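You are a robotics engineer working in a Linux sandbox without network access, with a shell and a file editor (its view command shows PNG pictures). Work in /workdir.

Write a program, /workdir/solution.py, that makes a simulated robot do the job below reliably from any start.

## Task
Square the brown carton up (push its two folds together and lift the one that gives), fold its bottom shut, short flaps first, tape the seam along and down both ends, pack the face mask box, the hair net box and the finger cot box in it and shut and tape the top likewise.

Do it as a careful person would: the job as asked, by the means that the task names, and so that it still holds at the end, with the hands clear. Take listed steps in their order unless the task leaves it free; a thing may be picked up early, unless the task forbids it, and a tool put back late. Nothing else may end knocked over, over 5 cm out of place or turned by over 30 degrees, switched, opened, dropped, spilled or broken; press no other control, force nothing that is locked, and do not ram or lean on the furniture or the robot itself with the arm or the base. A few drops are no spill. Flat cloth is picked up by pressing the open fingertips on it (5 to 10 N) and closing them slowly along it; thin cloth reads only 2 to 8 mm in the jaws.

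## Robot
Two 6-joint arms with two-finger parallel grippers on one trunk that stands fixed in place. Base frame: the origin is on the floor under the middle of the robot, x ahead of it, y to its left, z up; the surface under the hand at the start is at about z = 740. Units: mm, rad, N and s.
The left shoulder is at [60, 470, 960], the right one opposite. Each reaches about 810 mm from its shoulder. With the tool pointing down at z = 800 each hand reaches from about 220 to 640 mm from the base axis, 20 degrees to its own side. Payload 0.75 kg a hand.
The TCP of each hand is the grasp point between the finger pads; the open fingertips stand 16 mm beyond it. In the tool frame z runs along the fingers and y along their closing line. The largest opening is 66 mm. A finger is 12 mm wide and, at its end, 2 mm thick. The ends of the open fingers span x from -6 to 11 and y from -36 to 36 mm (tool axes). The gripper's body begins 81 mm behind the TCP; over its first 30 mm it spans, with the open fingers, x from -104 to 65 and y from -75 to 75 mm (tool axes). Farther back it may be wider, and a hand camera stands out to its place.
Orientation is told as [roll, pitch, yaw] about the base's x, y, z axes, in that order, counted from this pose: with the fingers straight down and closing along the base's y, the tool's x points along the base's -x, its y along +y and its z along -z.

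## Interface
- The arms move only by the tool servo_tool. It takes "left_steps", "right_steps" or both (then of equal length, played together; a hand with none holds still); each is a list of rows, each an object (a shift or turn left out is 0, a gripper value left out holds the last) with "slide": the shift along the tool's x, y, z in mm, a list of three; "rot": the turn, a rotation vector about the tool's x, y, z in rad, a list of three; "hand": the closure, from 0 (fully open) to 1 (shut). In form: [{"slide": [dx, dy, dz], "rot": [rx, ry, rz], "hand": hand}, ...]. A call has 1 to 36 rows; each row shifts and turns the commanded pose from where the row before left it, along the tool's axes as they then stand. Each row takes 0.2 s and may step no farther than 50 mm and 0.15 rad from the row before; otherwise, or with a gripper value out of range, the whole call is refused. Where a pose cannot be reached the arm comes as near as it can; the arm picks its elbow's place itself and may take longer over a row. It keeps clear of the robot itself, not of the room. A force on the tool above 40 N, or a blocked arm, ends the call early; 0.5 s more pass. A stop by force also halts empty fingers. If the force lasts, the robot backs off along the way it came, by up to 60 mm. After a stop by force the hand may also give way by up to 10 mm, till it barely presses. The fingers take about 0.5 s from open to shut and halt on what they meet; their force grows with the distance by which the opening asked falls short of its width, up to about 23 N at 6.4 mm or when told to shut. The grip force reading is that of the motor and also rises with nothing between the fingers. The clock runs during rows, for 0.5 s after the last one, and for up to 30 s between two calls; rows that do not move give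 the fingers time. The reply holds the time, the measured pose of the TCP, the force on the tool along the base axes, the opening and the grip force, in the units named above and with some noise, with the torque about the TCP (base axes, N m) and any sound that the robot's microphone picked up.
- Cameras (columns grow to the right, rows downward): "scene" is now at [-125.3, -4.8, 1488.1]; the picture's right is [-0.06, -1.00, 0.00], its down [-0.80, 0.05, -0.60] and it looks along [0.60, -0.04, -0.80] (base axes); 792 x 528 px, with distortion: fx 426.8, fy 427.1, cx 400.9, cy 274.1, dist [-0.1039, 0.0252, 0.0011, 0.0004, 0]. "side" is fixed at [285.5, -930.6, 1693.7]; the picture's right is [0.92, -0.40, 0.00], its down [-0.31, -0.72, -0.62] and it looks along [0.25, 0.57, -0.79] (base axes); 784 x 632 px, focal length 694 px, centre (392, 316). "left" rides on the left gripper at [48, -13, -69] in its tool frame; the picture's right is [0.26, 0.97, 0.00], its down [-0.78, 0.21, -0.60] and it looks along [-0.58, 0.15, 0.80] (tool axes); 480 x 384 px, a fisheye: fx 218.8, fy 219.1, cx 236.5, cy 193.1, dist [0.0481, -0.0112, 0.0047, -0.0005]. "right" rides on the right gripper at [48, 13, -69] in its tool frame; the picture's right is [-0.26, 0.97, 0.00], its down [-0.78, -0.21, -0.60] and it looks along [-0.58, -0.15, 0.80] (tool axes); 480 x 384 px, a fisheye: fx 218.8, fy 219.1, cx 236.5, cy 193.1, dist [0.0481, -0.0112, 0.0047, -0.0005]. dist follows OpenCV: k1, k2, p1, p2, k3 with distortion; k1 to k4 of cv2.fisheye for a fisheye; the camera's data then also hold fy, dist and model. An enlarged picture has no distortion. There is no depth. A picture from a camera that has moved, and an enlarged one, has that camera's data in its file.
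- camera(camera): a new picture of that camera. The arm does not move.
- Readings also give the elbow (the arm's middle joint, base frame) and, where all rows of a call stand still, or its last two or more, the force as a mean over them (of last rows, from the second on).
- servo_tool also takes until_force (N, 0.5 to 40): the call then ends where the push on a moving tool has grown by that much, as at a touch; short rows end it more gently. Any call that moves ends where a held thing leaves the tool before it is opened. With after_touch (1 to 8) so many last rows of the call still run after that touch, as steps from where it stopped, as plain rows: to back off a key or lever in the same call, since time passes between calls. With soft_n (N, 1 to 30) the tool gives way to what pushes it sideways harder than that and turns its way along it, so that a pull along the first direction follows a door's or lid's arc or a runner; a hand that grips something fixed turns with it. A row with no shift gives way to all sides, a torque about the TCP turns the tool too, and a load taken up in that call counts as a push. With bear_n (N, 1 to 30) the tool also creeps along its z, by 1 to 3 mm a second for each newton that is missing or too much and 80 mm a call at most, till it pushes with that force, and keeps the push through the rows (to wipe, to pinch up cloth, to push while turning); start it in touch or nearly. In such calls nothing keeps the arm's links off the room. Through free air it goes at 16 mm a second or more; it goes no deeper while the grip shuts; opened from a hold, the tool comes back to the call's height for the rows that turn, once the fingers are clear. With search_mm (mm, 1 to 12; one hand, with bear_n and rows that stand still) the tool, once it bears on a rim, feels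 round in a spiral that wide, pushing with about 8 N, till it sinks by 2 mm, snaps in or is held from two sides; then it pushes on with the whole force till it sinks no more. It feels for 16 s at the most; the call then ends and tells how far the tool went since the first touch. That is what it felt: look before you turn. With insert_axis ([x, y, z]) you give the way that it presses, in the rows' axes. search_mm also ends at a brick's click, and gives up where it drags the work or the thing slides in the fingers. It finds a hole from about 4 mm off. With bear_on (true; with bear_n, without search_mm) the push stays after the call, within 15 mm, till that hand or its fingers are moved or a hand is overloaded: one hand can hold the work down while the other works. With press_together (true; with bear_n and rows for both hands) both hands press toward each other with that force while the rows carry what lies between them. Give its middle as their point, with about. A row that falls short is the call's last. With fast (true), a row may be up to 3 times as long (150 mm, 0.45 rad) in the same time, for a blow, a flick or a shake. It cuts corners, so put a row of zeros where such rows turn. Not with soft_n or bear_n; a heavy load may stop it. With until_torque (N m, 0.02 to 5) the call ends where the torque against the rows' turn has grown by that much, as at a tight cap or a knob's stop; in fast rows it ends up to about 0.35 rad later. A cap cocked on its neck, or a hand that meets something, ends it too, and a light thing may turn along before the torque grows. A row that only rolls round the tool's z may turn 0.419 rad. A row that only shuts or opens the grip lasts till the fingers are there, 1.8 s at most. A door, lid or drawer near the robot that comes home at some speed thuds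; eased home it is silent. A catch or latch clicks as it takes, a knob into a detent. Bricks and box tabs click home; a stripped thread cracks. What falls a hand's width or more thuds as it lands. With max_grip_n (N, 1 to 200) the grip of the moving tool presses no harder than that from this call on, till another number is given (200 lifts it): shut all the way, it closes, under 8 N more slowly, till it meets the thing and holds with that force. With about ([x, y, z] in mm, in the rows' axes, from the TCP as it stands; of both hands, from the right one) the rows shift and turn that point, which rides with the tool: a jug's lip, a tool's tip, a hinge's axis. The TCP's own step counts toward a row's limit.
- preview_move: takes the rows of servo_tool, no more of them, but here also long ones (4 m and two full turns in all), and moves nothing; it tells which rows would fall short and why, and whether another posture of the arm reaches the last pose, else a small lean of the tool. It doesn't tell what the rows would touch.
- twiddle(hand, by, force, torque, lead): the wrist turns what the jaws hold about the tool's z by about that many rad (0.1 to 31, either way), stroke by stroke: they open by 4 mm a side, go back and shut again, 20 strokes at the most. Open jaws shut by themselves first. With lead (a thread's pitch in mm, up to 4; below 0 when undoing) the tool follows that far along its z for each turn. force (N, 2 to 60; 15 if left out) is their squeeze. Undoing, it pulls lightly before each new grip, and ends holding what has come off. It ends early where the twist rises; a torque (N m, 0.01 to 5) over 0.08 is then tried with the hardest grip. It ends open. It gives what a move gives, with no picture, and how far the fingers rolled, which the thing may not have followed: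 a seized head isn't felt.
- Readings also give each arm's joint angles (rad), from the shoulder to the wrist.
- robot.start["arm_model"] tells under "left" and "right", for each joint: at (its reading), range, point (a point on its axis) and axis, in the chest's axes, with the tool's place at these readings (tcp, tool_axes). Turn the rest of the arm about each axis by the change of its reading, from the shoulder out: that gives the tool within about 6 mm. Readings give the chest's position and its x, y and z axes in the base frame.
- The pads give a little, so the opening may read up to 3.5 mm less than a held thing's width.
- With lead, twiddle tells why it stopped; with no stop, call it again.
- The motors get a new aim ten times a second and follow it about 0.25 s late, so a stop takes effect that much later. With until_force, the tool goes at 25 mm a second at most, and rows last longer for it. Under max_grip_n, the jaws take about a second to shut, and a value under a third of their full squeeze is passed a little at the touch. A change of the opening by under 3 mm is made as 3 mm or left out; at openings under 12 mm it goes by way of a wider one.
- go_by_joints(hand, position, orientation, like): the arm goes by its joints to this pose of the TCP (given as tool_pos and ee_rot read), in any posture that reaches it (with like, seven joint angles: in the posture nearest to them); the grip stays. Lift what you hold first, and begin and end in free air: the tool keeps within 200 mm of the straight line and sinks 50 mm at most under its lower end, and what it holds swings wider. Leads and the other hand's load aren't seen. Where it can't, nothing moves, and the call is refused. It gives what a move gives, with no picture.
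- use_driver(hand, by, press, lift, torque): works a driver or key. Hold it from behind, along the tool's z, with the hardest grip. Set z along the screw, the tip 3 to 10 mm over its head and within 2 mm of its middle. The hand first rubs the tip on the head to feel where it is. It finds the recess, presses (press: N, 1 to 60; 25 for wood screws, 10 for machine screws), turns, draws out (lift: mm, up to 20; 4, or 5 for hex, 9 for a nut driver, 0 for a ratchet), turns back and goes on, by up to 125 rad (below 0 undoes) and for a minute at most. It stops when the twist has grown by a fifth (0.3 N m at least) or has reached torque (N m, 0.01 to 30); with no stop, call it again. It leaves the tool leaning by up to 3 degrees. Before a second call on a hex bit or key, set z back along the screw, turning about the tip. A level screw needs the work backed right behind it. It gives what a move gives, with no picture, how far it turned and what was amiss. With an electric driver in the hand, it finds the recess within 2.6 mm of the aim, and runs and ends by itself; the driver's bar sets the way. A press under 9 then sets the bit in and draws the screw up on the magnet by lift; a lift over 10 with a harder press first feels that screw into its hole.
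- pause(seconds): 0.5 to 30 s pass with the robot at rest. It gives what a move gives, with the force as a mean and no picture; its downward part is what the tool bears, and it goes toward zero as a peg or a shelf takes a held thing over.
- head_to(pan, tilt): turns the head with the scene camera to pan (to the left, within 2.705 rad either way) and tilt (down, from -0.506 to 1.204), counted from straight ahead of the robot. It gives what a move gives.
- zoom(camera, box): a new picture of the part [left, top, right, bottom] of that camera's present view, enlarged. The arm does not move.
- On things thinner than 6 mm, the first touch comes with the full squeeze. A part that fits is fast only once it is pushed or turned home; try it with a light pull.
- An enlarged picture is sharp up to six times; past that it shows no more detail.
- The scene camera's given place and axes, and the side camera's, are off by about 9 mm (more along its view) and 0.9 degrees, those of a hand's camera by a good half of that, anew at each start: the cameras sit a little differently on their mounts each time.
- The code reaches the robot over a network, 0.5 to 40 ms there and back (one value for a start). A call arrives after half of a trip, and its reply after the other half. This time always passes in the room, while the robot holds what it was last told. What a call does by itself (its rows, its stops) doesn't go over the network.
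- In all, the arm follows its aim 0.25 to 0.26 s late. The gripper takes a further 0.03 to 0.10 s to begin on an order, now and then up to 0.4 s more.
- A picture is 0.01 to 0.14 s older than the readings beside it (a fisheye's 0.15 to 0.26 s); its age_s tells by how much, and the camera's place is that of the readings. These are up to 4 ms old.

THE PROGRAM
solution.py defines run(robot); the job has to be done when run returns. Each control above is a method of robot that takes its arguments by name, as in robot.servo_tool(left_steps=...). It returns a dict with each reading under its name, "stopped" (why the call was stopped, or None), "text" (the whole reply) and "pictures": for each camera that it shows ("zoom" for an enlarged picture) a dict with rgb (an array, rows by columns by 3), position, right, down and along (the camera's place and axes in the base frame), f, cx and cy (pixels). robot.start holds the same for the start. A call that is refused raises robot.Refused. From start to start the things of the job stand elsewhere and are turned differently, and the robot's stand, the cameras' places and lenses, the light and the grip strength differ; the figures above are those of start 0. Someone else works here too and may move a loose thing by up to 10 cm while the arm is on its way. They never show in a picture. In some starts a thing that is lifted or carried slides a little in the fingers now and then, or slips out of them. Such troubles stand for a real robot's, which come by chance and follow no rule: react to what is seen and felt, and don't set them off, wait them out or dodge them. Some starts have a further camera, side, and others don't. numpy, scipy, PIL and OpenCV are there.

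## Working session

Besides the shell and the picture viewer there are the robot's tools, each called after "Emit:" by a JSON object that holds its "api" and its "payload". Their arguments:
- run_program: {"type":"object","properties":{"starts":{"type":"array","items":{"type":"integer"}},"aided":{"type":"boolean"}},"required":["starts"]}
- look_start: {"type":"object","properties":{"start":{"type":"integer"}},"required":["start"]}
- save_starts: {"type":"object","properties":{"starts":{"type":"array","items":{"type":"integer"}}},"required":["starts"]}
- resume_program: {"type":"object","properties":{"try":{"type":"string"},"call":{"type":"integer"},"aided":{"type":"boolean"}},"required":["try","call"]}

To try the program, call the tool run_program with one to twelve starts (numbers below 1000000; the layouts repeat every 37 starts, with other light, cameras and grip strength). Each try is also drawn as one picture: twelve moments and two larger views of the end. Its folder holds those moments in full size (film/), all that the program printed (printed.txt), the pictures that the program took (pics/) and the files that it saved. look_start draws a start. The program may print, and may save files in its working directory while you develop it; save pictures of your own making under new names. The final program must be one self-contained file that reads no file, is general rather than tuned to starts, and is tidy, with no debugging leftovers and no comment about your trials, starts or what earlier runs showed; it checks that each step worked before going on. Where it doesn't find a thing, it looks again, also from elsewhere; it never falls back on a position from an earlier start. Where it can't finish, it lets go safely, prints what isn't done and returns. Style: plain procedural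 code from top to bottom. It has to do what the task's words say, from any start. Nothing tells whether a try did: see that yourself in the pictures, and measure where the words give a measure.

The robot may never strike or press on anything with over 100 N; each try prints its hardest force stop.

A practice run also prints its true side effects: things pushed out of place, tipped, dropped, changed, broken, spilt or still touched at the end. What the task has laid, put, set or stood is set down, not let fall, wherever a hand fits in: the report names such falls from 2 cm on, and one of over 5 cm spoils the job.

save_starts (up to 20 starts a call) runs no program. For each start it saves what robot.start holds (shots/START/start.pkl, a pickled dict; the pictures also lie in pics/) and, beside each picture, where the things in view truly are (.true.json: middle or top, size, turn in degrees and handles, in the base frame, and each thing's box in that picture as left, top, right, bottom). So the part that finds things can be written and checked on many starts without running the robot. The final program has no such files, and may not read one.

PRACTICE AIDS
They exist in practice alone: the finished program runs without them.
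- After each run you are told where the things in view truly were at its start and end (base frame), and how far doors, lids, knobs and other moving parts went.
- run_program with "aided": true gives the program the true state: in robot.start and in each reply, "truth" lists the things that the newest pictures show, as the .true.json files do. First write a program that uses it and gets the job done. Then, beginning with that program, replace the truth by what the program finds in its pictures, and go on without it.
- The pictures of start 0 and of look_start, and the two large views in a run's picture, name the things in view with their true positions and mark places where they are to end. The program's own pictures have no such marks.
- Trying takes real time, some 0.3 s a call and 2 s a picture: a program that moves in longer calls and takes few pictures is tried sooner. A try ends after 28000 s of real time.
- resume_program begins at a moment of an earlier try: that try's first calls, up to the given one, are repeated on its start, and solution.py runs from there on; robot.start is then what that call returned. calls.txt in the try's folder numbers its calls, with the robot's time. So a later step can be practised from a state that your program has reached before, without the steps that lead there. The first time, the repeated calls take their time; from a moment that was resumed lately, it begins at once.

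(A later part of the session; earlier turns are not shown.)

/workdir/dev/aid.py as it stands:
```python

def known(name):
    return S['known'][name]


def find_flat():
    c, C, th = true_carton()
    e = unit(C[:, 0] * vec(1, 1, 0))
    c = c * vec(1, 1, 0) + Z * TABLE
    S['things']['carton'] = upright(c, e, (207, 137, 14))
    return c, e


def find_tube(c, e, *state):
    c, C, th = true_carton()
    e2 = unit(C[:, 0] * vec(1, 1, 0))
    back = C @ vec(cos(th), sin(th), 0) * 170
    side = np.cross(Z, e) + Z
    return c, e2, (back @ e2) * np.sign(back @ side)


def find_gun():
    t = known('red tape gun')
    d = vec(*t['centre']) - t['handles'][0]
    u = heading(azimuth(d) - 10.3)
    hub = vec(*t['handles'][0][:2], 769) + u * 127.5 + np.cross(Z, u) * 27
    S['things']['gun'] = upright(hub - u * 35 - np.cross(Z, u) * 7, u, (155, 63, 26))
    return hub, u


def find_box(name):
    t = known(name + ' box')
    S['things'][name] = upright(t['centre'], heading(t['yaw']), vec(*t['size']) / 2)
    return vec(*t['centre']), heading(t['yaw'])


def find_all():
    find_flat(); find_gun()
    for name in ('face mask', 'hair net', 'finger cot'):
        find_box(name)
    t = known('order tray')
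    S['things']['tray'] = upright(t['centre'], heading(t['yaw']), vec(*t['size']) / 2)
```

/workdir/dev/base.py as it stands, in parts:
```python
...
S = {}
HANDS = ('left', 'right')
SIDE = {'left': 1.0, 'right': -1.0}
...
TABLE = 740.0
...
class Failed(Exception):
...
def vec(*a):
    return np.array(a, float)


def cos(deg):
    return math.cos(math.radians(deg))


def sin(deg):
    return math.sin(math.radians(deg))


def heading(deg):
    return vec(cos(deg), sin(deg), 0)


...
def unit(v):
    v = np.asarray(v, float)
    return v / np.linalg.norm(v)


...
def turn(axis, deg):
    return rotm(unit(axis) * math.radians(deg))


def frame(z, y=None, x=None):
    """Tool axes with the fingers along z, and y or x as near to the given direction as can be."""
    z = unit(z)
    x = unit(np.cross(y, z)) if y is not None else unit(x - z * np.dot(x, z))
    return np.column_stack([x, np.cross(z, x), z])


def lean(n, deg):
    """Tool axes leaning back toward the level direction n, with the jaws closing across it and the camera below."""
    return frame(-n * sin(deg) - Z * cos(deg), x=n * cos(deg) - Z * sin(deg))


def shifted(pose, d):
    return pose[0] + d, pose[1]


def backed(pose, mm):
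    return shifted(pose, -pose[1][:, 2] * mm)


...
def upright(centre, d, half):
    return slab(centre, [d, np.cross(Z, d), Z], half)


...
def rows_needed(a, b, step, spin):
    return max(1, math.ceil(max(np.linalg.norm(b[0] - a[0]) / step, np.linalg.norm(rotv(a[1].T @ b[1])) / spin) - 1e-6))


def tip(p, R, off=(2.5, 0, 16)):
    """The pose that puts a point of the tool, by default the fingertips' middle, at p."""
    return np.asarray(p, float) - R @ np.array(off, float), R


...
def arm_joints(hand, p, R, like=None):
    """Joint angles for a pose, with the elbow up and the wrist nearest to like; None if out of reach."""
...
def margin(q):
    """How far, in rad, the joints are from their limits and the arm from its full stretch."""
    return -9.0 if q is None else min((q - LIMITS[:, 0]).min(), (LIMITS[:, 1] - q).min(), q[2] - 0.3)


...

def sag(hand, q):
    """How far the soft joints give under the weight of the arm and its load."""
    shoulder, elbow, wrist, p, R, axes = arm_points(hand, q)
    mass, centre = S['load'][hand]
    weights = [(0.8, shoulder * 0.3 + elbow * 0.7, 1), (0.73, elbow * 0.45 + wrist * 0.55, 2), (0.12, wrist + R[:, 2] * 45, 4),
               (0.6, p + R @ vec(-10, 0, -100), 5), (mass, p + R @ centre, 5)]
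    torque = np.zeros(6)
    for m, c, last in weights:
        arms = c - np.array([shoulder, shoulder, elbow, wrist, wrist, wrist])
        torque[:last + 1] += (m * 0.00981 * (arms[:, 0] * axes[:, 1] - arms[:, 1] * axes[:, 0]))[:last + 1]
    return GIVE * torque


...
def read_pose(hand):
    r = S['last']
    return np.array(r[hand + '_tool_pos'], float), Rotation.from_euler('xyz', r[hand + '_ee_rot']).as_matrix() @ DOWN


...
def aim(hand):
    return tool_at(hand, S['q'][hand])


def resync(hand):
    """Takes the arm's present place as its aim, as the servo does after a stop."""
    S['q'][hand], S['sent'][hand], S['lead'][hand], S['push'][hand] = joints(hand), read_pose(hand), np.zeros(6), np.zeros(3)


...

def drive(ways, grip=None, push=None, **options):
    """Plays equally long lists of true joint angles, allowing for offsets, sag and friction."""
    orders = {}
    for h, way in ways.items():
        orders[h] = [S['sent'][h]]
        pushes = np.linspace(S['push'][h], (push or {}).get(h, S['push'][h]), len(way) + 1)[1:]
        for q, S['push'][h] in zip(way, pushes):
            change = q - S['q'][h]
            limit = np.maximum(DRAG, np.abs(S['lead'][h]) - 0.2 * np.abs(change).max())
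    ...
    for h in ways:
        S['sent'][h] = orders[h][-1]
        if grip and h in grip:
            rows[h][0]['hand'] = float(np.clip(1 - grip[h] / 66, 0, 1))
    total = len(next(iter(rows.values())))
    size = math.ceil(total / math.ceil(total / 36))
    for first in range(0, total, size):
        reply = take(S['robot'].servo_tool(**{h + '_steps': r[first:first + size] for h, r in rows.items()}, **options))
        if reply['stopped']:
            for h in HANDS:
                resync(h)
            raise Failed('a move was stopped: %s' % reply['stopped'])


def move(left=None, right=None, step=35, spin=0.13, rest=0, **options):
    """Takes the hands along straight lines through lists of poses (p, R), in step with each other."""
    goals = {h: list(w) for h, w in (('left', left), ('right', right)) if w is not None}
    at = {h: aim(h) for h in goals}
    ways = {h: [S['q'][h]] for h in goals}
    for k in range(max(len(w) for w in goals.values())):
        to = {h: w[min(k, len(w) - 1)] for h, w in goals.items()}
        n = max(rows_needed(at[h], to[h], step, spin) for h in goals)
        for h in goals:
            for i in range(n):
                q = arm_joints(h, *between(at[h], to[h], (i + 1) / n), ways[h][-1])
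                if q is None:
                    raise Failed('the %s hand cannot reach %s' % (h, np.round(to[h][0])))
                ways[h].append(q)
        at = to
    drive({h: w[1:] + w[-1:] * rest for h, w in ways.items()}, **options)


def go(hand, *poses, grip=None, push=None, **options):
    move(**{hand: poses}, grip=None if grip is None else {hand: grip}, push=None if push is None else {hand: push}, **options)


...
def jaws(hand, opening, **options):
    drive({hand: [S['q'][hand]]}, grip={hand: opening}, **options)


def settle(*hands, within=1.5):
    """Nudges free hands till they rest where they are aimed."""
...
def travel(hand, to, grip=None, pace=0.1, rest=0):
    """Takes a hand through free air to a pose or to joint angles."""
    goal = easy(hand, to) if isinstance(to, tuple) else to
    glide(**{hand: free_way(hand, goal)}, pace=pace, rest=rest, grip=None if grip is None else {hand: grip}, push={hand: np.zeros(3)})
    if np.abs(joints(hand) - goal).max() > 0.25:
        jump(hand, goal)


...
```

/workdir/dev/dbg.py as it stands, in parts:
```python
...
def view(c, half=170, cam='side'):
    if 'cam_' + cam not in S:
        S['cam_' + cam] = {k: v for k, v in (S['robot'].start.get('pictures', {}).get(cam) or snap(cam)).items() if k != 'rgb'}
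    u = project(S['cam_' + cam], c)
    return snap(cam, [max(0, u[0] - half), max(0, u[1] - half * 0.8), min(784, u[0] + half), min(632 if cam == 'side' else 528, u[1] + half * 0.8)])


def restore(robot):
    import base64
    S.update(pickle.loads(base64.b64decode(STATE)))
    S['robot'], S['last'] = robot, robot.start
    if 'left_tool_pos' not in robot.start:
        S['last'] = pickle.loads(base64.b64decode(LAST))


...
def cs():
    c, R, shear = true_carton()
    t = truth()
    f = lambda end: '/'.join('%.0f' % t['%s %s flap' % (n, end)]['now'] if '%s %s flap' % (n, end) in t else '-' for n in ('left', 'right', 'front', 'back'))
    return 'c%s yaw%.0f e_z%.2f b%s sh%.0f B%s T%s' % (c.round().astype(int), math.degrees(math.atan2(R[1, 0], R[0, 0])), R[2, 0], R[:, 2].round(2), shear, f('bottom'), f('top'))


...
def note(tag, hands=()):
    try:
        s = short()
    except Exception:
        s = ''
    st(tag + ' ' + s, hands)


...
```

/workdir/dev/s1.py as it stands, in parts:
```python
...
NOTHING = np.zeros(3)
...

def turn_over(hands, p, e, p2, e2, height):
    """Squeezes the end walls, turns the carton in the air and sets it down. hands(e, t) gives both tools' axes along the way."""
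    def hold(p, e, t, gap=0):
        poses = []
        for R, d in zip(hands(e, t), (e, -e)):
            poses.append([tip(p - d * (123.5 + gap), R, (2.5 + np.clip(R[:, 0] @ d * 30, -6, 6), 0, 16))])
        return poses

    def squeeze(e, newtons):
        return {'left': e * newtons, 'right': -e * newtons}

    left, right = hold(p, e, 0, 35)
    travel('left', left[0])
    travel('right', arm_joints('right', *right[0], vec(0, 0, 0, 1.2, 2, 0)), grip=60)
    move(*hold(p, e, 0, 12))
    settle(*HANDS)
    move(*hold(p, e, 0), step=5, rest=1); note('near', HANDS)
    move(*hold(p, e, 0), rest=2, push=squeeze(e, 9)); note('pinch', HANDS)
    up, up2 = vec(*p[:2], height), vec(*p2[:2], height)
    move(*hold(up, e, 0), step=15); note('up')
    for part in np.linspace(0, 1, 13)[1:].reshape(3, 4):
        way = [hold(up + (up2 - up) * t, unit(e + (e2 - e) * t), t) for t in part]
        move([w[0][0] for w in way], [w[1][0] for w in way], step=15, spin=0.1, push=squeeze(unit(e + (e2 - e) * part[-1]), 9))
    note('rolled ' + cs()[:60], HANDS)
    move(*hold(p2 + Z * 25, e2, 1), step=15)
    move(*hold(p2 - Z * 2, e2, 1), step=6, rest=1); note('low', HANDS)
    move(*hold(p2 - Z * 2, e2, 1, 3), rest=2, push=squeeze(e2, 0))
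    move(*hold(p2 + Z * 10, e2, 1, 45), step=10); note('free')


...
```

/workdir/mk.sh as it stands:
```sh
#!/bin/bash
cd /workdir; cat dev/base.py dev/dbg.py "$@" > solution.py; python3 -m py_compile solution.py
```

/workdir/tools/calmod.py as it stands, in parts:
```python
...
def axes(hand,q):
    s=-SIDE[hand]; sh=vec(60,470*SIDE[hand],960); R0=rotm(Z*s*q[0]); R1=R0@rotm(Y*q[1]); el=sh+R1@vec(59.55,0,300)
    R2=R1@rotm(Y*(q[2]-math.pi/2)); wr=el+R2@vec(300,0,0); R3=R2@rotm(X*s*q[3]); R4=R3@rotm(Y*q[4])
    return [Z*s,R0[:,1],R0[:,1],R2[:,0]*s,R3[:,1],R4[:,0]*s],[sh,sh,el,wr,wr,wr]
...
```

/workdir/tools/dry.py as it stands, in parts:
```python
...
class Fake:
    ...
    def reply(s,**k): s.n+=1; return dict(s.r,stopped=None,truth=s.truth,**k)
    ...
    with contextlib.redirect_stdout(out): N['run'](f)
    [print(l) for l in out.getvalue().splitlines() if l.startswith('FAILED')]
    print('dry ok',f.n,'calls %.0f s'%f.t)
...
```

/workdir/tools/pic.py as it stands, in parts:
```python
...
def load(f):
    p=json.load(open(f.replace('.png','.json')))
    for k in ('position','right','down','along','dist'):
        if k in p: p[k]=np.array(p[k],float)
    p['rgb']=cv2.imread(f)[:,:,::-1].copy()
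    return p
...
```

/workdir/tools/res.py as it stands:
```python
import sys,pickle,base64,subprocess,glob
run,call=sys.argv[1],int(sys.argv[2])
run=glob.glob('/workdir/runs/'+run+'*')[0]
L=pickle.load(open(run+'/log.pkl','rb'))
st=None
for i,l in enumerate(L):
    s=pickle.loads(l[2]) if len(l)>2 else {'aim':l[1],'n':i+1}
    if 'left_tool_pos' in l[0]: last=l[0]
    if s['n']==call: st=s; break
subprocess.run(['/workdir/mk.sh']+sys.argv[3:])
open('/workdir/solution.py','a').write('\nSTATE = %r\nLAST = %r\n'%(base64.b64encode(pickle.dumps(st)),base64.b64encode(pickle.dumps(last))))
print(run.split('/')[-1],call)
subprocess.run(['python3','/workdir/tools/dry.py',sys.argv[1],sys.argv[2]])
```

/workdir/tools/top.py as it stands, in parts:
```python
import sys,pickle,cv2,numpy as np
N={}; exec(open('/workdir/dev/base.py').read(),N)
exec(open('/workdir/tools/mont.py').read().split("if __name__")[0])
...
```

Emit:
{"api": "run_program", "payload": {"starts": [11], "aided": true}}

```text
start 11: the program ran to its end; ended at 91 s after 62 calls; force stops 0; side effects: none; picture: runs/060_start11/film.png
truly, at the start (base frame, mm): brown carton middle [353.0, -135.0, 742.0], turned -90.0 degrees; face mask box middle [528.0, 151.0, 765.0], turned -90.0 degrees; brown carton inside top [308.0, -135.0, 828.0], turned -90.0 degrees; hair net box middle [440.0, 151.0, 763.0], turned -90.0 degrees; finger cot box middle [354.0, 151.0, 761.0], turned -90.0 degrees; order tray middle [440.0, 151.0, 745.0], turned -90.0 degrees; brown carton back wall middle [353.0, -305.0, 752.0], turned to 178.0 degrees (shut 90.0, open 0.0); brown carton left wall middle [353.0, -100.0, 749.0], turned to 2.0 degrees (shut 90.0, open 0.0); brown carton back top flap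 middle [447.0, -305.0, 752.0], turned to 0.0 degrees (shut 90.0, open 0.0); brown carton back bottom flap middle [259.0, -305.0, 752.0], turned to 0.0 degrees (shut 90.0, open 0.0); brown carton right wall middle [353.0, -340.0, 745.0], turned to 2.0 degrees (shut 90.0, open 0.0); brown carton front top flap middle [447.0, -135.0, 742.0], turned to 0.0 degrees (shut 90.0, open 0.0); brown carton front bottom flap middle [259.0, -135.0, 742.0], turned to 0.0 degrees (shut 90.0, open 0.0); brown carton left top flap middle [443.0, -100.0, 749.0], turned to 0.0 degrees (shut 90.0, open 0.0); brown carton left bottom flap middle [263.0, -100.0, 749.0], turned to 0.0 degrees (shut 90.0, open 0.0); brown carton right top flap middle [443.0, -340.0, 745.0], turned to -0.0 degrees (shut 90.0, open 0.0)
truly, at the end (base frame, mm): brown carton middle [401.0, -190.0, 742.0], turned -103.0 degrees; face mask box middle [528.0, 151.0, 765.0], turned -90.0 degrees; brown carton inside top [359.0, -180.0, 829.0], turned -103.0 degrees; hair net box middle [440.0, 151.0, 763.0], turned -90.0 degrees; finger cot box middle [354.0, 151.0, 761.0], turned -90.0 degrees; brown carton left wall middle [427.0, -78.0, 829.0], turned to 85.1 degrees (shut 90.0, open 0.0); brown carton right wall middle [374.0, -316.0, 829.0], turned to 85.1 degrees (shut 90.0, open 0.0); brown carton right bottom flap middle [286.0, -296.0, 829.0], turned to 0.0 degrees (shut 90.0, open 0.0); brown carton left bottom flap middle [343.0, -87.0, 827.0], turned to 38.5 degrees (shut 90.0, open 0.0); brown carton left top flap middle [515.0, -98.0, 828.0], turned to 0.0 degrees (shut 90.0, open 0.0); brown carton right top flap middle [462.0, -336.0, 828.0], turned to -0.0 degrees (shut 90.0, open 0.0); brown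 carton back wall middle [400.0, -204.0, 915.0], turned to 94.9 degrees (shut 90.0, open 0.0); brown carton back bottom flap middle [308.0, -184.0, 917.0], turned to -0.6 degrees (shut 90.0, open 0.0); brown carton back top flap middle [491.0, -225.0, 914.0], turned to 0.3 degrees (shut 90.0, open 0.0); red tape gun middle [373.0, -550.0, 769.0], turned 0.0 degrees; order tray middle [440.0, 151.0, 745.0], turned -90.0 degrees
truly, parts that move: brown carton back wall turns from 90 (shut) to 0 (open) degrees: 178 at the start, 64.7 to 178 on the way, 94.9 at the end; brown carton left wall turns from 90 (shut) to 0 (open) degrees: 2 at the start, 2 to 115.3 on the way, 85.1 at the end; brown carton back top flap turns from 90 (shut) to 0 (open) degrees: 0 at the start, 0 to 0.3 on the way, 0.3 at the end; brown carton back bottom flap turns from 90 (shut) to 0 (open) degrees: 0 at the start, -1.8 to 0 on the way, -0.6 at the end; brown carton right wall turns from 90 (shut) to 0 (open) degrees: 2 at the start, 2 to 115.3 on the way, 85.1 at the end; brown carton front top flap turns from 90 (shut) to 0 (open) degrees: 0 at the start, 0 to 1.2 on the way, 1.2 at the end; brown carton front bottom flap turns from 90 (shut) to 0 (open) degrees: 0 at the start, -1 to 0 on the way, -1 at the end; brown carton left top flap turns from 90 (shut) to 0 (open) degrees: 0 at the start, 0 to 0 on the way, 0 at the end
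8 dragged c[375 -211 747] yaw-95 sh2 B0/-0/0/0 T0/-0/0/0
11 touch 0.5 c[375 -212 747] yaw-95 sh2 B0/-0/-/0 T-/-0/0/0
22 pressed c[375 -212 747] yaw-95 sh2 B0/-0/-/0 T0/-0/0/0 | l p[394 -1 757] e[-2 -2 1] r0.4 F[-4 20 3] w0 | r p[363 -386 773] e[1 1 0] r0.3 F[-3 -14 1] w66
23 lifted c[374 -212 753] yaw-95 sh6 B0/-0/-/0 T0/-0/0/0 | l p[394 -2 756] e[-2 -3 0] r0.6 F[-2 17 2] w0 | r p[361 -385 786] e[-1 1 -2] r0.7 F[-2 -12 -4] w66
24 arc 20 c[373 -209 770] yaw-95 sh14 B0/-0/0/0 T0/-0/0/0
25 arc 35 c[374 -199 790] yaw-95 sh33 B0/-0/-/0 T0/-0/0/0
26 arc 60 c[378 -198 816] yaw-96 sh52 B0/-0/0/0 T0/-0/0/0
27 arc 75 c[380 -210 824] yaw-97 sh69 B0/-0/0/0 T0/-0/0/0
28 arc 93 c[382 -186 830] yaw-97 sh89 B0/-0/0/0 T0/-0/0/0
31 over c[385 -166 827] yaw-97 sh102 B0/-0/-/0 T0/-0/0/0
32 over c[387 -147 820] yaw-97 sh115 B0/-0/-/0 T0/-0/0/0
33 over c[380 -181 828] yaw-97 sh93 B0/-0/-/0 T0/-0/0/0
34 up [377. -192. 828.] c[379 -184 829] yaw-97 sh91 B0/-0/-/0 T0/-0/0/0
38 locked c[395 -187 829] yaw-104 sh89 B79/-0/0/0 T0/-0/0/0 | l p[338 -106 851] e[12 7 1] r1.3 F[-4 8 2] w0 | r p[372 -276 934] e[0 -6 -2] r0.9 F[0 -1 13] w66
41 free c[395 -183 828] yaw-104 sh86 B39/-0/-0/0 T0/-0/-/0
52 near c[396 -183 829] yaw-104 sh86 B39/-0/-0/0 T0/-0/0/0 | l p[428 -48 872] e[2 1 3] r0.4 F[-5 6 4] w60 | r p[360 -321 871] e[1 -1 0] r0.6 F[-2 -1 3] w60
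53 pinch c[395 -185 829] yaw-104 sh88 B39/-0/0/0 T0/-0/0/0 | l p[427 -50 871] e[1 0 3] r0.2 F[-2 11 2] w60 | r p[360 -320 871] e[1 0 0] r0.4 F[-2 -8 4] w60
54 up c[394 -184 877] yaw-104 sh88 B39/-0/0/0 T0/-0/0/0
57 rolled c[386 -182 876] yaw-103 e_z0.00 b[-0.96 0.23 0.17] sh90 c[386 -182 876] yaw-103 sh90 B39/-0/0/0 T0/-0/0/0 | l p[423 -46 917] e[68 22 -40] r85.4 F[8 3 -4] w60 | r p[358 -318 923] e[-130 -5 -34] r97.0 F[0 -7 -2] w60
59 low c[401 -189 879] yaw-107 sh96 B39/-0/0/-2 T0/-0/0/0 | l p[445 -54 924] e[91 14 47] r85.5 F[-4 13 1] w60 | r p[366 -321 922] e[-122 -7 47] r97.9 F[-5 -8 3] w60
61 free c[401 -197 829] yaw-103 sh85 B38/0/-/-1 T0/-0/-/0
```

```bash
cd /workdir && python3 - <<'E'
import pickle
for l in pickle.load(open('runs/060_start11/log.pkl','rb')):
    if pickle.loads(l[2])['n']==55: print([k for k in l[0] if 'left' not in k and 'right' not in k]); print(l[0]['text'][:420])
s=open('dev/base.py').read()
s=s.replace('''                if q is None:
                    raise Failed('the %s hand cannot reach %s' % (h, np.round(to[h][0])))
''','''                if margin(q) < 0 or abs(q[5] - ways[h][-1][5]) > 4:
                    raise Failed('the %s hand cannot reach %s' % (h, np.round(to[h][0])))
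''')
s=s.replace('''        if reply['stopped']:
            for h in HANDS:
                resync(h)
            raise Failed('a move was stopped: %s' % reply['stopped'])
''','''        if reply['stopped']:
            halt(reply['stopped'])
    if any(rows_needed(read_pose(h), S['sent'][h], 110, 0.4) > 1 for h in ways):
        halt('an arm fell short')
''')
s=s.replace('''def drive(ways''','''def halt(why):
    for h in HANDS:
        resync(h)
    raise Failed('a move was stopped: %s' % why)


def drive(ways''')
s=s.replace('''def sag(hand, q):''','''def slack(hand, poses):
    """The least margin along a row of poses, also from a straight wrist, and the first joint angles, for the better wrist posture."""
    best = (-9.0, None)
    for k in (9, -9):
        way = [vec(0, 0, 0, 0, k, 0)]
        for pose in poses:
            way.append(arm_joints(hand, *pose, way[-1]))
            if way[-1] is None:
                return best
        way = np.unwrap(way[1:], axis=0)
        least = min(min(margin(q), abs(q[4])) for q in way)
        if least > best[0]:
            best = (least, way[0])
    return best


def sag(hand, q):''')
s=s.replace("q[2] - 0.3)","q[2] - 0.25)")
open('dev/base.py','w').write(s)
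s=open('dev/s1.py').read()
i=s.index('def turn_over')
s=s[:i]+'''def turn_over(choices, p, e, p2, e2, height):
    """Squeezes the end walls, turns the carton in the air and sets it down. Each hand's choices give its axes along the way."""
    def hold(hand, axes, p, e, t, gap=0):
        R, d = axes(e, t), e * SIDE[hand]
        return tip(p - d * (123.5 + gap), R, (2.5 + np.clip(R[:, 0] @ d * 30, -6, 6), 0, 16))

    def play(stations, newtons=None, **options):
        way = {h: [hold(h, chosen[h], *s) for s in stations] for h in HANDS}
        move(**way, push=None if newtons is None else {h: stations[-1][1] * SIDE[h] * newtons for h in HANDS}, **options)

    up, up2 = vec(*p[:2], height), vec(*p2[:2], height)
    air = [(up + (up2 - up) * t, unit(e + (e2 - e) * t), t) for t in np.linspace(0, 1, 13)]
    chosen = {}
    for h in HANDS:
        tried = [slack(h, [hold(h, axes, *s) for s in [(p, e, 0, 35)] + air + [(p2, e2, 1, 45)]]) for axes in choices[h]]
        k = int(np.argmax([min(t[0], 0.25) for t in tried])); print(h, k, [round(t[0], 2) for t in tried])
        if tried[k][0] < 0.03:
            raise Failed('the %s arm cannot turn the carton here' % h)
        chosen[h] = choices[h][k]
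        travel(h, tried[k][1])
    play([(p, e, 0, 12)])
    settle(*HANDS)
    play([(p, e, 0)], step=5, rest=1); note('near', HANDS)
    play([(p, e, 0)], 9, rest=2); note('pinch', HANDS)
    play(air[:1], step=15); note('up')
    for k in (1, 5, 9):
        play(air[k:k + 4], 9, step=15, spin=0.1)
    note('rolled ' + cs()[:60], HANDS)
    play([(p2 + Z * 25, e2, 1)], step=15)
    play([(p2 - Z * 2, e2, 1)], step=6, rest=1); note('low', HANDS)
    play([(p2 - Z * 2, e2, 1, 3)], 0, rest=2)
    play([(p2 + Z * 10, e2, 1, 45)], step=10); note('free')


def stand_up(c, e, skew, c2, e2):
    """Stands the lying tube on its top flaps."""
    def rolling(hand, first):
        return lambda e, t: turn(e, first - 90 * t) @ lean(-e * SIDE[hand], 90)

    choices = {'left': [rolling('left', first) for first in (90, 60)], 'right': [rolling('right', first) for first in (90, 60, 30, 0, -20)]}
    move([aim('left')], [aim('right')], grip={'left': 60, 'right': 60})
    turn_over(choices, c + Z * 40 + e * skew * 40 / 170, e, c2 + np.cross(Z, e2) * 40, e2, 955)
'''
open('dev/s1.py','w').write(s)
E
cat > dev/t2.py <<'E'

def test(robot):
    restore(robot)
    c, e, skew = find_tube(vec(380, -180, 830), heading(-97))
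    S['things']['carton'] = upright(c, e, (130, 137, 90))
    w, e2 = vec(385, -210, 876), heading(-62)
    stand_up(c, e, skew, w, e2)
    view(w, 170)
E
sed -i "s/\[print(l) for l in out.getvalue().splitlines() if l.startswith('FAILED')\]/[print(l) for l in out.getvalue().splitlines() if l.startswith(('FAILED','left','right','#'))]/" tools/dry.py
python3 tools/res.py 060 42 dev/aid.py dev/s1.py dev/t2.py
```

```text
['stopped', 'text', 't', 'chest position', 'chest axes', 'head pan, tilt', 'truth']
t: 85.1
left_tool_pos: [406.3, -49.6, 914.1]
left_ee_rot: [1.562, -0.03, 2.869]
left_wrist_force: [7.8, 1.5, -5.9]
left_ft_torque: [0.15, -0.19, -0.13]
left_grip_width: 60.1
left_grasp_force: 1.0
left_joint angles: [0.686, 0.923, 0.0, 1.281, -1.323, -1.236, -0.646]
left_elbow: [273.2, 296.0, 1094.1]
right_tool_pos: [356.4, -316.9, 921.2]
right_ee_rot: [-1.576, -1.222, 2.925]
right_wrist_force: [-0.6, -7.4, -2.6]
righ
left 1 [np.float64(0.2), np.float64(0.2)]
right 4 [np.float64(-0.23), np.float64(-0.23), np.float64(-0.23), np.float64(0.02), np.float64(0.11)]
dry ok 17 calls 28 s
060_start11 42
```

```bash
cd /workdir && sed -i 's/heading(-62)/heading(-68)/' dev/t2.py && sed -i 's/\[round(t\[0\], 2) for t in tried\]/np.round([t[0] for t in tried], 2)/' dev/s1.py && python3 tools/res.py 060 42 dev/aid.py dev/s1.py dev/t2.py
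```

```text
left 1 [0.2 0.2]
right 4 [-0.14 -0.14 -0.14  0.02  0.21]
dry ok 17 calls 28 s
060_start11 42
```

Emit:
{"api": "resume_program", "payload": {"try": "runs/060_start11", "call": 42, "aided": true}}

```text
start 11: the program ran to its end; ended at 92 s after 18 calls; force stops 0; side effects: none; picture: runs/061_start11/film.png
truly, at the start (base frame, mm): brown carton middle [353.0, -135.0, 742.0], turned -90.0 degrees; face mask box middle [528.0, 151.0, 765.0], turned -90.0 degrees; brown carton inside top [308.0, -135.0, 828.0], turned -90.0 degrees; hair net box middle [440.0, 151.0, 763.0], turned -90.0 degrees; finger cot box middle [354.0, 151.0, 761.0], turned -90.0 degrees; order tray middle [440.0, 151.0, 745.0], turned -90.0 degrees; brown carton back wall middle [353.0, -305.0, 752.0], turned to 178.0 degrees (shut 90.0, open 0.0); brown carton left wall middle [353.0, -100.0, 749.0], turned to 2.0 degrees (shut 90.0, open 0.0); brown carton back top flap middle [447.0, -305.0, 752.0], turned to 0.0 degrees (shut 90.0, open 0.0); brown carton back bottom flap middle [259.0, -305.0, 752.0], turned to 0.0 degrees (shut 90.0, open 0.0); brown carton right wall middle [353.0, -340.0, 745.0], turned to 2.0 degrees (shut 90.0, open 0.0); brown carton front top flap middle [447.0, -135.0, 742.0], turned to 0.0 degrees (shut 90.0, open 0.0); brown carton front bottom flap middle [259.0, -135.0, 742.0], turned to 0.0 degrees (shut 90.0, open 0.0); brown carton left top flap middle [443.0, -100.0, 749.0], turned to 0.0 degrees (shut 90.0, open 0.0); brown carton left bottom flap middle [263.0, -100.0, 749.0], turned to 0.0 degrees (shut 90.0, open 0.0); brown carton right top flap middle [443.0, -340.0, 745.0], turned to -0.0 degrees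 (shut 90.0, open 0.0)
truly, at the end (base frame, mm): brown carton middle [300.0, -238.0, 876.0], turned -66.0 degrees; face mask box middle [528.0, 151.0, 765.0], turned -90.0 degrees; brown carton inside top [380.0, -203.0, 921.0], turned -66.0 degrees; hair net box middle [440.0, 151.0, 763.0], turned -90.0 degrees; finger cot box middle [354.0, 151.0, 761.0], turned -90.0 degrees; brown carton left wall middle [333.0, -97.0, 876.0], turned to 85.8 degrees (shut 90.0, open 0.0); brown carton right wall middle [431.0, -321.0, 876.0], turned to 85.8 degrees (shut 90.0, open 0.0); brown carton right bottom flap middle [431.0, -321.0, 966.0], turned to -0.0 degrees (shut 90.0, open 0.0); brown carton left top flap middle [333.0, -97.0, 787.0], turned to 0.0 degrees (shut 90.0, open 0.0); brown carton left bottom flap middle [342.0, -123.0, 957.0], turned to 38.6 degrees (shut 90.0, open 0.0); brown carton right top flap middle [431.0, -321.0, 787.0], turned to -0.0 degrees (shut 90.0, open 0.0); brown carton back wall middle [464.0, -180.0, 876.0], turned to 94.2 degrees (shut 90.0, open 0.0); brown carton back bottom flap middle [464.0, -180.0, 970.0], turned to 0.0 degrees (shut 90.0, open 0.0); brown carton back top flap middle [464.0, -180.0, 783.0], turned to 0.0 degrees (shut 90.0, open 0.0); red tape gun middle [373.0, -550.0, 769.0], turned 0.0 degrees; brown carton front bottom flap middle [300.0, -239.0, 970.0], turned to -0.5 degrees (shut 90.0, open 0.0)
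truly, parts that move: brown carton back wall turns from 90 (shut) to 0 (open) degrees: 178 at the start, 64.7 to 178 on the way, 94.2 at the end; brown carton left wall turns from 90 (shut) to 0 (open) degrees: 2 at the start, 2 to 115.3 on the way, 85.8 at the end; brown carton back top flap turns from 90 (shut) to 0 (open) degrees: 0 at the start, 0 to 0 on the way, 0 at the end; brown carton back bottom flap turns from 90 (shut) to 0 (open) degrees: 0 at the start, 0 to 0 on the way, 0 at the end; brown carton right wall turns from 90 (shut) to 0 (open) degrees: 2 at the start, 2 to 115.3 on the way, 85.8 at the end; brown carton front top flap turns from 90 (shut) to 0 (open) degrees: 0 at the start, 0 to 0.2 on the way, 0.2 at the end; brown carton front bottom flap turns from 90 (shut) to 0 (open) degrees: 0 at the start, -0.5 to 0 on the way, -0.5 at the end; brown carton left top flap turns from 90 (shut) to 0 (open) degrees: 0 at the start, 0 to 0 on the way, 0 at the end
left 1 [0.2 0.2]
right 4 [-0.14 -0.14 -0.14  0.02  0.21]
50 near c[395 -183 829] yaw-104 sh86 B39/-0/-0/0 T0/-0/0/0 | l p[428 -48 873] e[2 1 4] r0.3 F[-5 5 3] w60 | r p[363 -322 871] e[1 -1 0] r0.2 F[1 -2 0] w60
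51 pinch c[395 -184 829] yaw-105 sh88 B39/-0/0/0 T0/-0/0/0 | l p[428 -49 873] e[2 0 3] r0.4 F[-3 12 2] w60 | r p[362 -320 871] e[0 1 0] r0.2 F[0 -8 0] w60
52 up c[394 -185 908] yaw-104 sh86 B39/-0/-0/0 T0/-0/0/0
55 rolled c[383 -212 955] yaw-67 e_z0.01 b[-0.01 0. 1. ] sh87 B c[383 -212 955] yaw-67 sh87 B39/-0/-0/0 T0/-0/0/0 | l p[367 -69 955] e[-4 -4 -2] r1.0 F[0 3 -3] w60 | r p[476 -324 954] e[0 0 0] r0.5 F[-4 -6 -1] w60
57 low c[383 -210 877] yaw-66 sh87 B39/-0/-0/0 T0/-0/0/0 | l p[366 -68 879] e[-5 -3 2] r0.8 F[-6 12 4] w60 | r p[477 -322 875] e[0 1 2] r0.1 F[-1 -7 2] w60
59 free c[382 -209 876] yaw-66 sh86 B39/-0/-0/0 T0/-0/-/0
```

```bash
cd /workdir
cat > dev/s2.py <<'E'

# ---------------------------------------------------------------- shutting one end

def on_flap(c, e, n, deg, r, off=0):
    """A point on the flap of the wall that faces n, folded in by deg: r from its crease and off above its middle plane."""
    crease = c + n * 121.75 + Z * 47 if abs(n @ e) > 0.5 else c + n * 86.75 + Z * 51
    return crease + (Z * cos(deg) - n * sin(deg)) * r + (n * cos(deg) + Z * sin(deg)) * off


def against(n, deg, newtons):
    return -(n * cos(deg) + Z * sin(deg)) * newtons


def caging(c, e, h, tilt=0, opening=3.5):
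    """The right hand astride the back flap, its inner fingertip h above the crease."""
    a, M = np.cross(Z, e), turn(e, tilt)
    return tip(on_flap(c, e, a, 0, 0) + e * 62 + M @ (Z * h - a * (opening / 2 - 1.75)), M @ lean(e, 0))


def fold_short_flaps(c, e, creased):
    """Folds both short flaps and leans the back flap over them. Ends with the right hand holding the back flap."""
    a = np.cross(Z, e)
    S['things']['carton'] = upright(c, e, (126, 90, 137))

    def right(deg, off):
        return tip(on_flap(c, e, e, deg, 64, off), lean(e, np.interp(deg, (0, 90), (30, 0))))

    def left(deg, off):
        return tip(on_flap(c, e, -e, deg, 56, off) - a * 8, lean(-e, 50))

    pinch = tip(on_flap(c, e, -a, 0, 61) - e * 60, lean(-e, 40))
    travel('left', backed(pinch, 70), grip=30)
    travel('right', shifted(right(0, 40), Z * 30), grip=60)
    go('left', backed(pinch, 40))
    settle('left')
    go('left', pinch, step=10, rest=1)
    jaws('left', 0); note('pinched', ['left'])
    go('right', right(0, 15))
    go('right', *[right(d, 4) for d in np.linspace(0, 105, 8)], step=12, rest=1); note('right', ['right'])
    go('right', *[right(d, 8) for d in (85, 65, 45)], step=20)
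    go('right', (vec(*right(45, 8)[0][:2], caging(c, e, 102)[0][2]), lean(e, 0)), caging(c, e, 102), grip=30)
    settle('right')
    go('right', caging(c, e, 58), step=12, rest=1)
    jaws('right', 0); note('back', ['right'])
    jaws('left', 40)
    first = creased - 10
    go('left', backed(pinch, 80), shifted(left(first, 30), Z * 40))
    go('left', left(first, 10), grip=16)
    go('left', *[left(d, 4) for d in np.linspace(creased, 92, 7)], step=12, rest=2, push=-Z * 6); note('left', ['left'])
    go('right', caging(c, e, 58, 0, 24), grip=30, rest=2)
    go('right', caging(c, e, -6, 0, 24), step=8, rest=2, push=-Z * 4); note('cage', ['right'])
    go('right', *[caging(c, e, -6, t, 24) for t in np.linspace(7, 56, 8)], spin=0.07, rest=1, push=-Z * 6); note('tilt', ['right'])
    go('left', left(80, 8), left(80, 15), shifted(left(80, 15), Z * 20), step=10, push=NOTHING)
    go('left', shifted(left(80, 15), Z * 90 - e * 120)); note('off')


def fold_long_flaps(c, e):
    """Brings the back flap down, then the front flap. Ends with the left fingers pressing on both."""
    a = np.cross(Z, e)

    def nip(deg, out=0):
        return tip(on_flap(c, e, a, deg, 62) - e * (98 + out), frame(e, x=a * sin(deg) - Z * cos(deg)))

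    def leaving(r):
        return tip(on_flap(c, e, a, 43, r, -4) + e * 62, turn(e, 36) @ lean(e, 0))

    def press(deg, off):
        return tip(on_flap(c, e, a, deg, 54, off) + e * 25, lean(a, 0))

    def front(deg, off):
        return tip(on_flap(c, e, -a, deg, 64, off) + a * 31 - e * 72, lean(-e, 50))

    travel('left', nip(43, 70), grip=44)
    go('left', nip(43, 35))
    settle('left')
    go('left', nip(43), step=10, rest=1)
    jaws('left', 0); note('nip', ['left'])
    go('right', leaving(10), step=8, spin=0.08, push=NOTHING, grip=40)
    go('right', leaving(60), leaving(120), step=15); note('out')
    go('left', *[nip(d) for d in (50, 60, 70, 78)], spin=0.08, rest=2); note('rolled', ['left'])
    S['things']['carton'] = upright(c, e, (126, 90, 80))
    S['things']['flap'] = upright(c - a * 87 + Z * 94, e, (120, 10, 46))
    travel('right', shifted(press(80, 10), Z * 70))
    go('right', press(80, 15))
    settle('right')
    go('right', press(80, 2), step=6, rest=1, push=-Z * 5); note('on', ['right'])
    jaws('left', 10)
    go('left', nip(78, 40), step=10)
    go('right', press(90, 2), step=6, rest=1, push=-Z * 10); note('down', ['right'])
    go('left', nip(60, 80))
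    travel('left', shifted(front(0, 28), Z * 30 - e * 100), grip=60)
    go('left', shifted(front(0, 28), Z * 30 - e * 75), front(0, 28))
    go('left', front(0, 6), step=10)
    for deg in (10, 30, 50, 70, 90):
        go('left', front(deg - 10, 2), front(deg, 2), step=8, rest=1, push=against(-a, deg, 6.5)); note('front %d' % deg)
    go('left', front(90, 2), rest=2, push=-Z * 16); note('straddle', ['left'])
    go('right', shifted(press(90, 2), Z * 60), step=10, push=NOTHING); note('away')
    del S['things']['flap']
    S['things']['carton'] = upright(vec(*c[:2], TABLE), e, (126, 90, c[2] + 55 - TABLE))
E
cat > dev/t2.py <<'E'

def test(robot):
    restore(robot)
    c, e, skew = find_tube(vec(380, -180, 830), heading(-68))
    fold_short_flaps(c, e, 40)
    view(c + Z * 60, 130)
    fold_long_flaps(c, e)
    view(c + Z * 60, 130)
E
python3 tools/res.py 061 59 dev/aid.py dev/s1.py dev/s2.py dev/t2.py
```

```text
dry ok 51 calls 81 s
061_start11 59DRY call 80 right jump [ 0.57  0.12  2.11 -0.73  0.17 -0.67] [ 0.57  0.12  2.15 -1.4   0.12  0.  ]
DRY call 89 right jump [ 0.58  0.14  2.23 -2.53  0.23  1.14] [ 0.57  0.11  2.17 -2.02  0.14  0.62]
```

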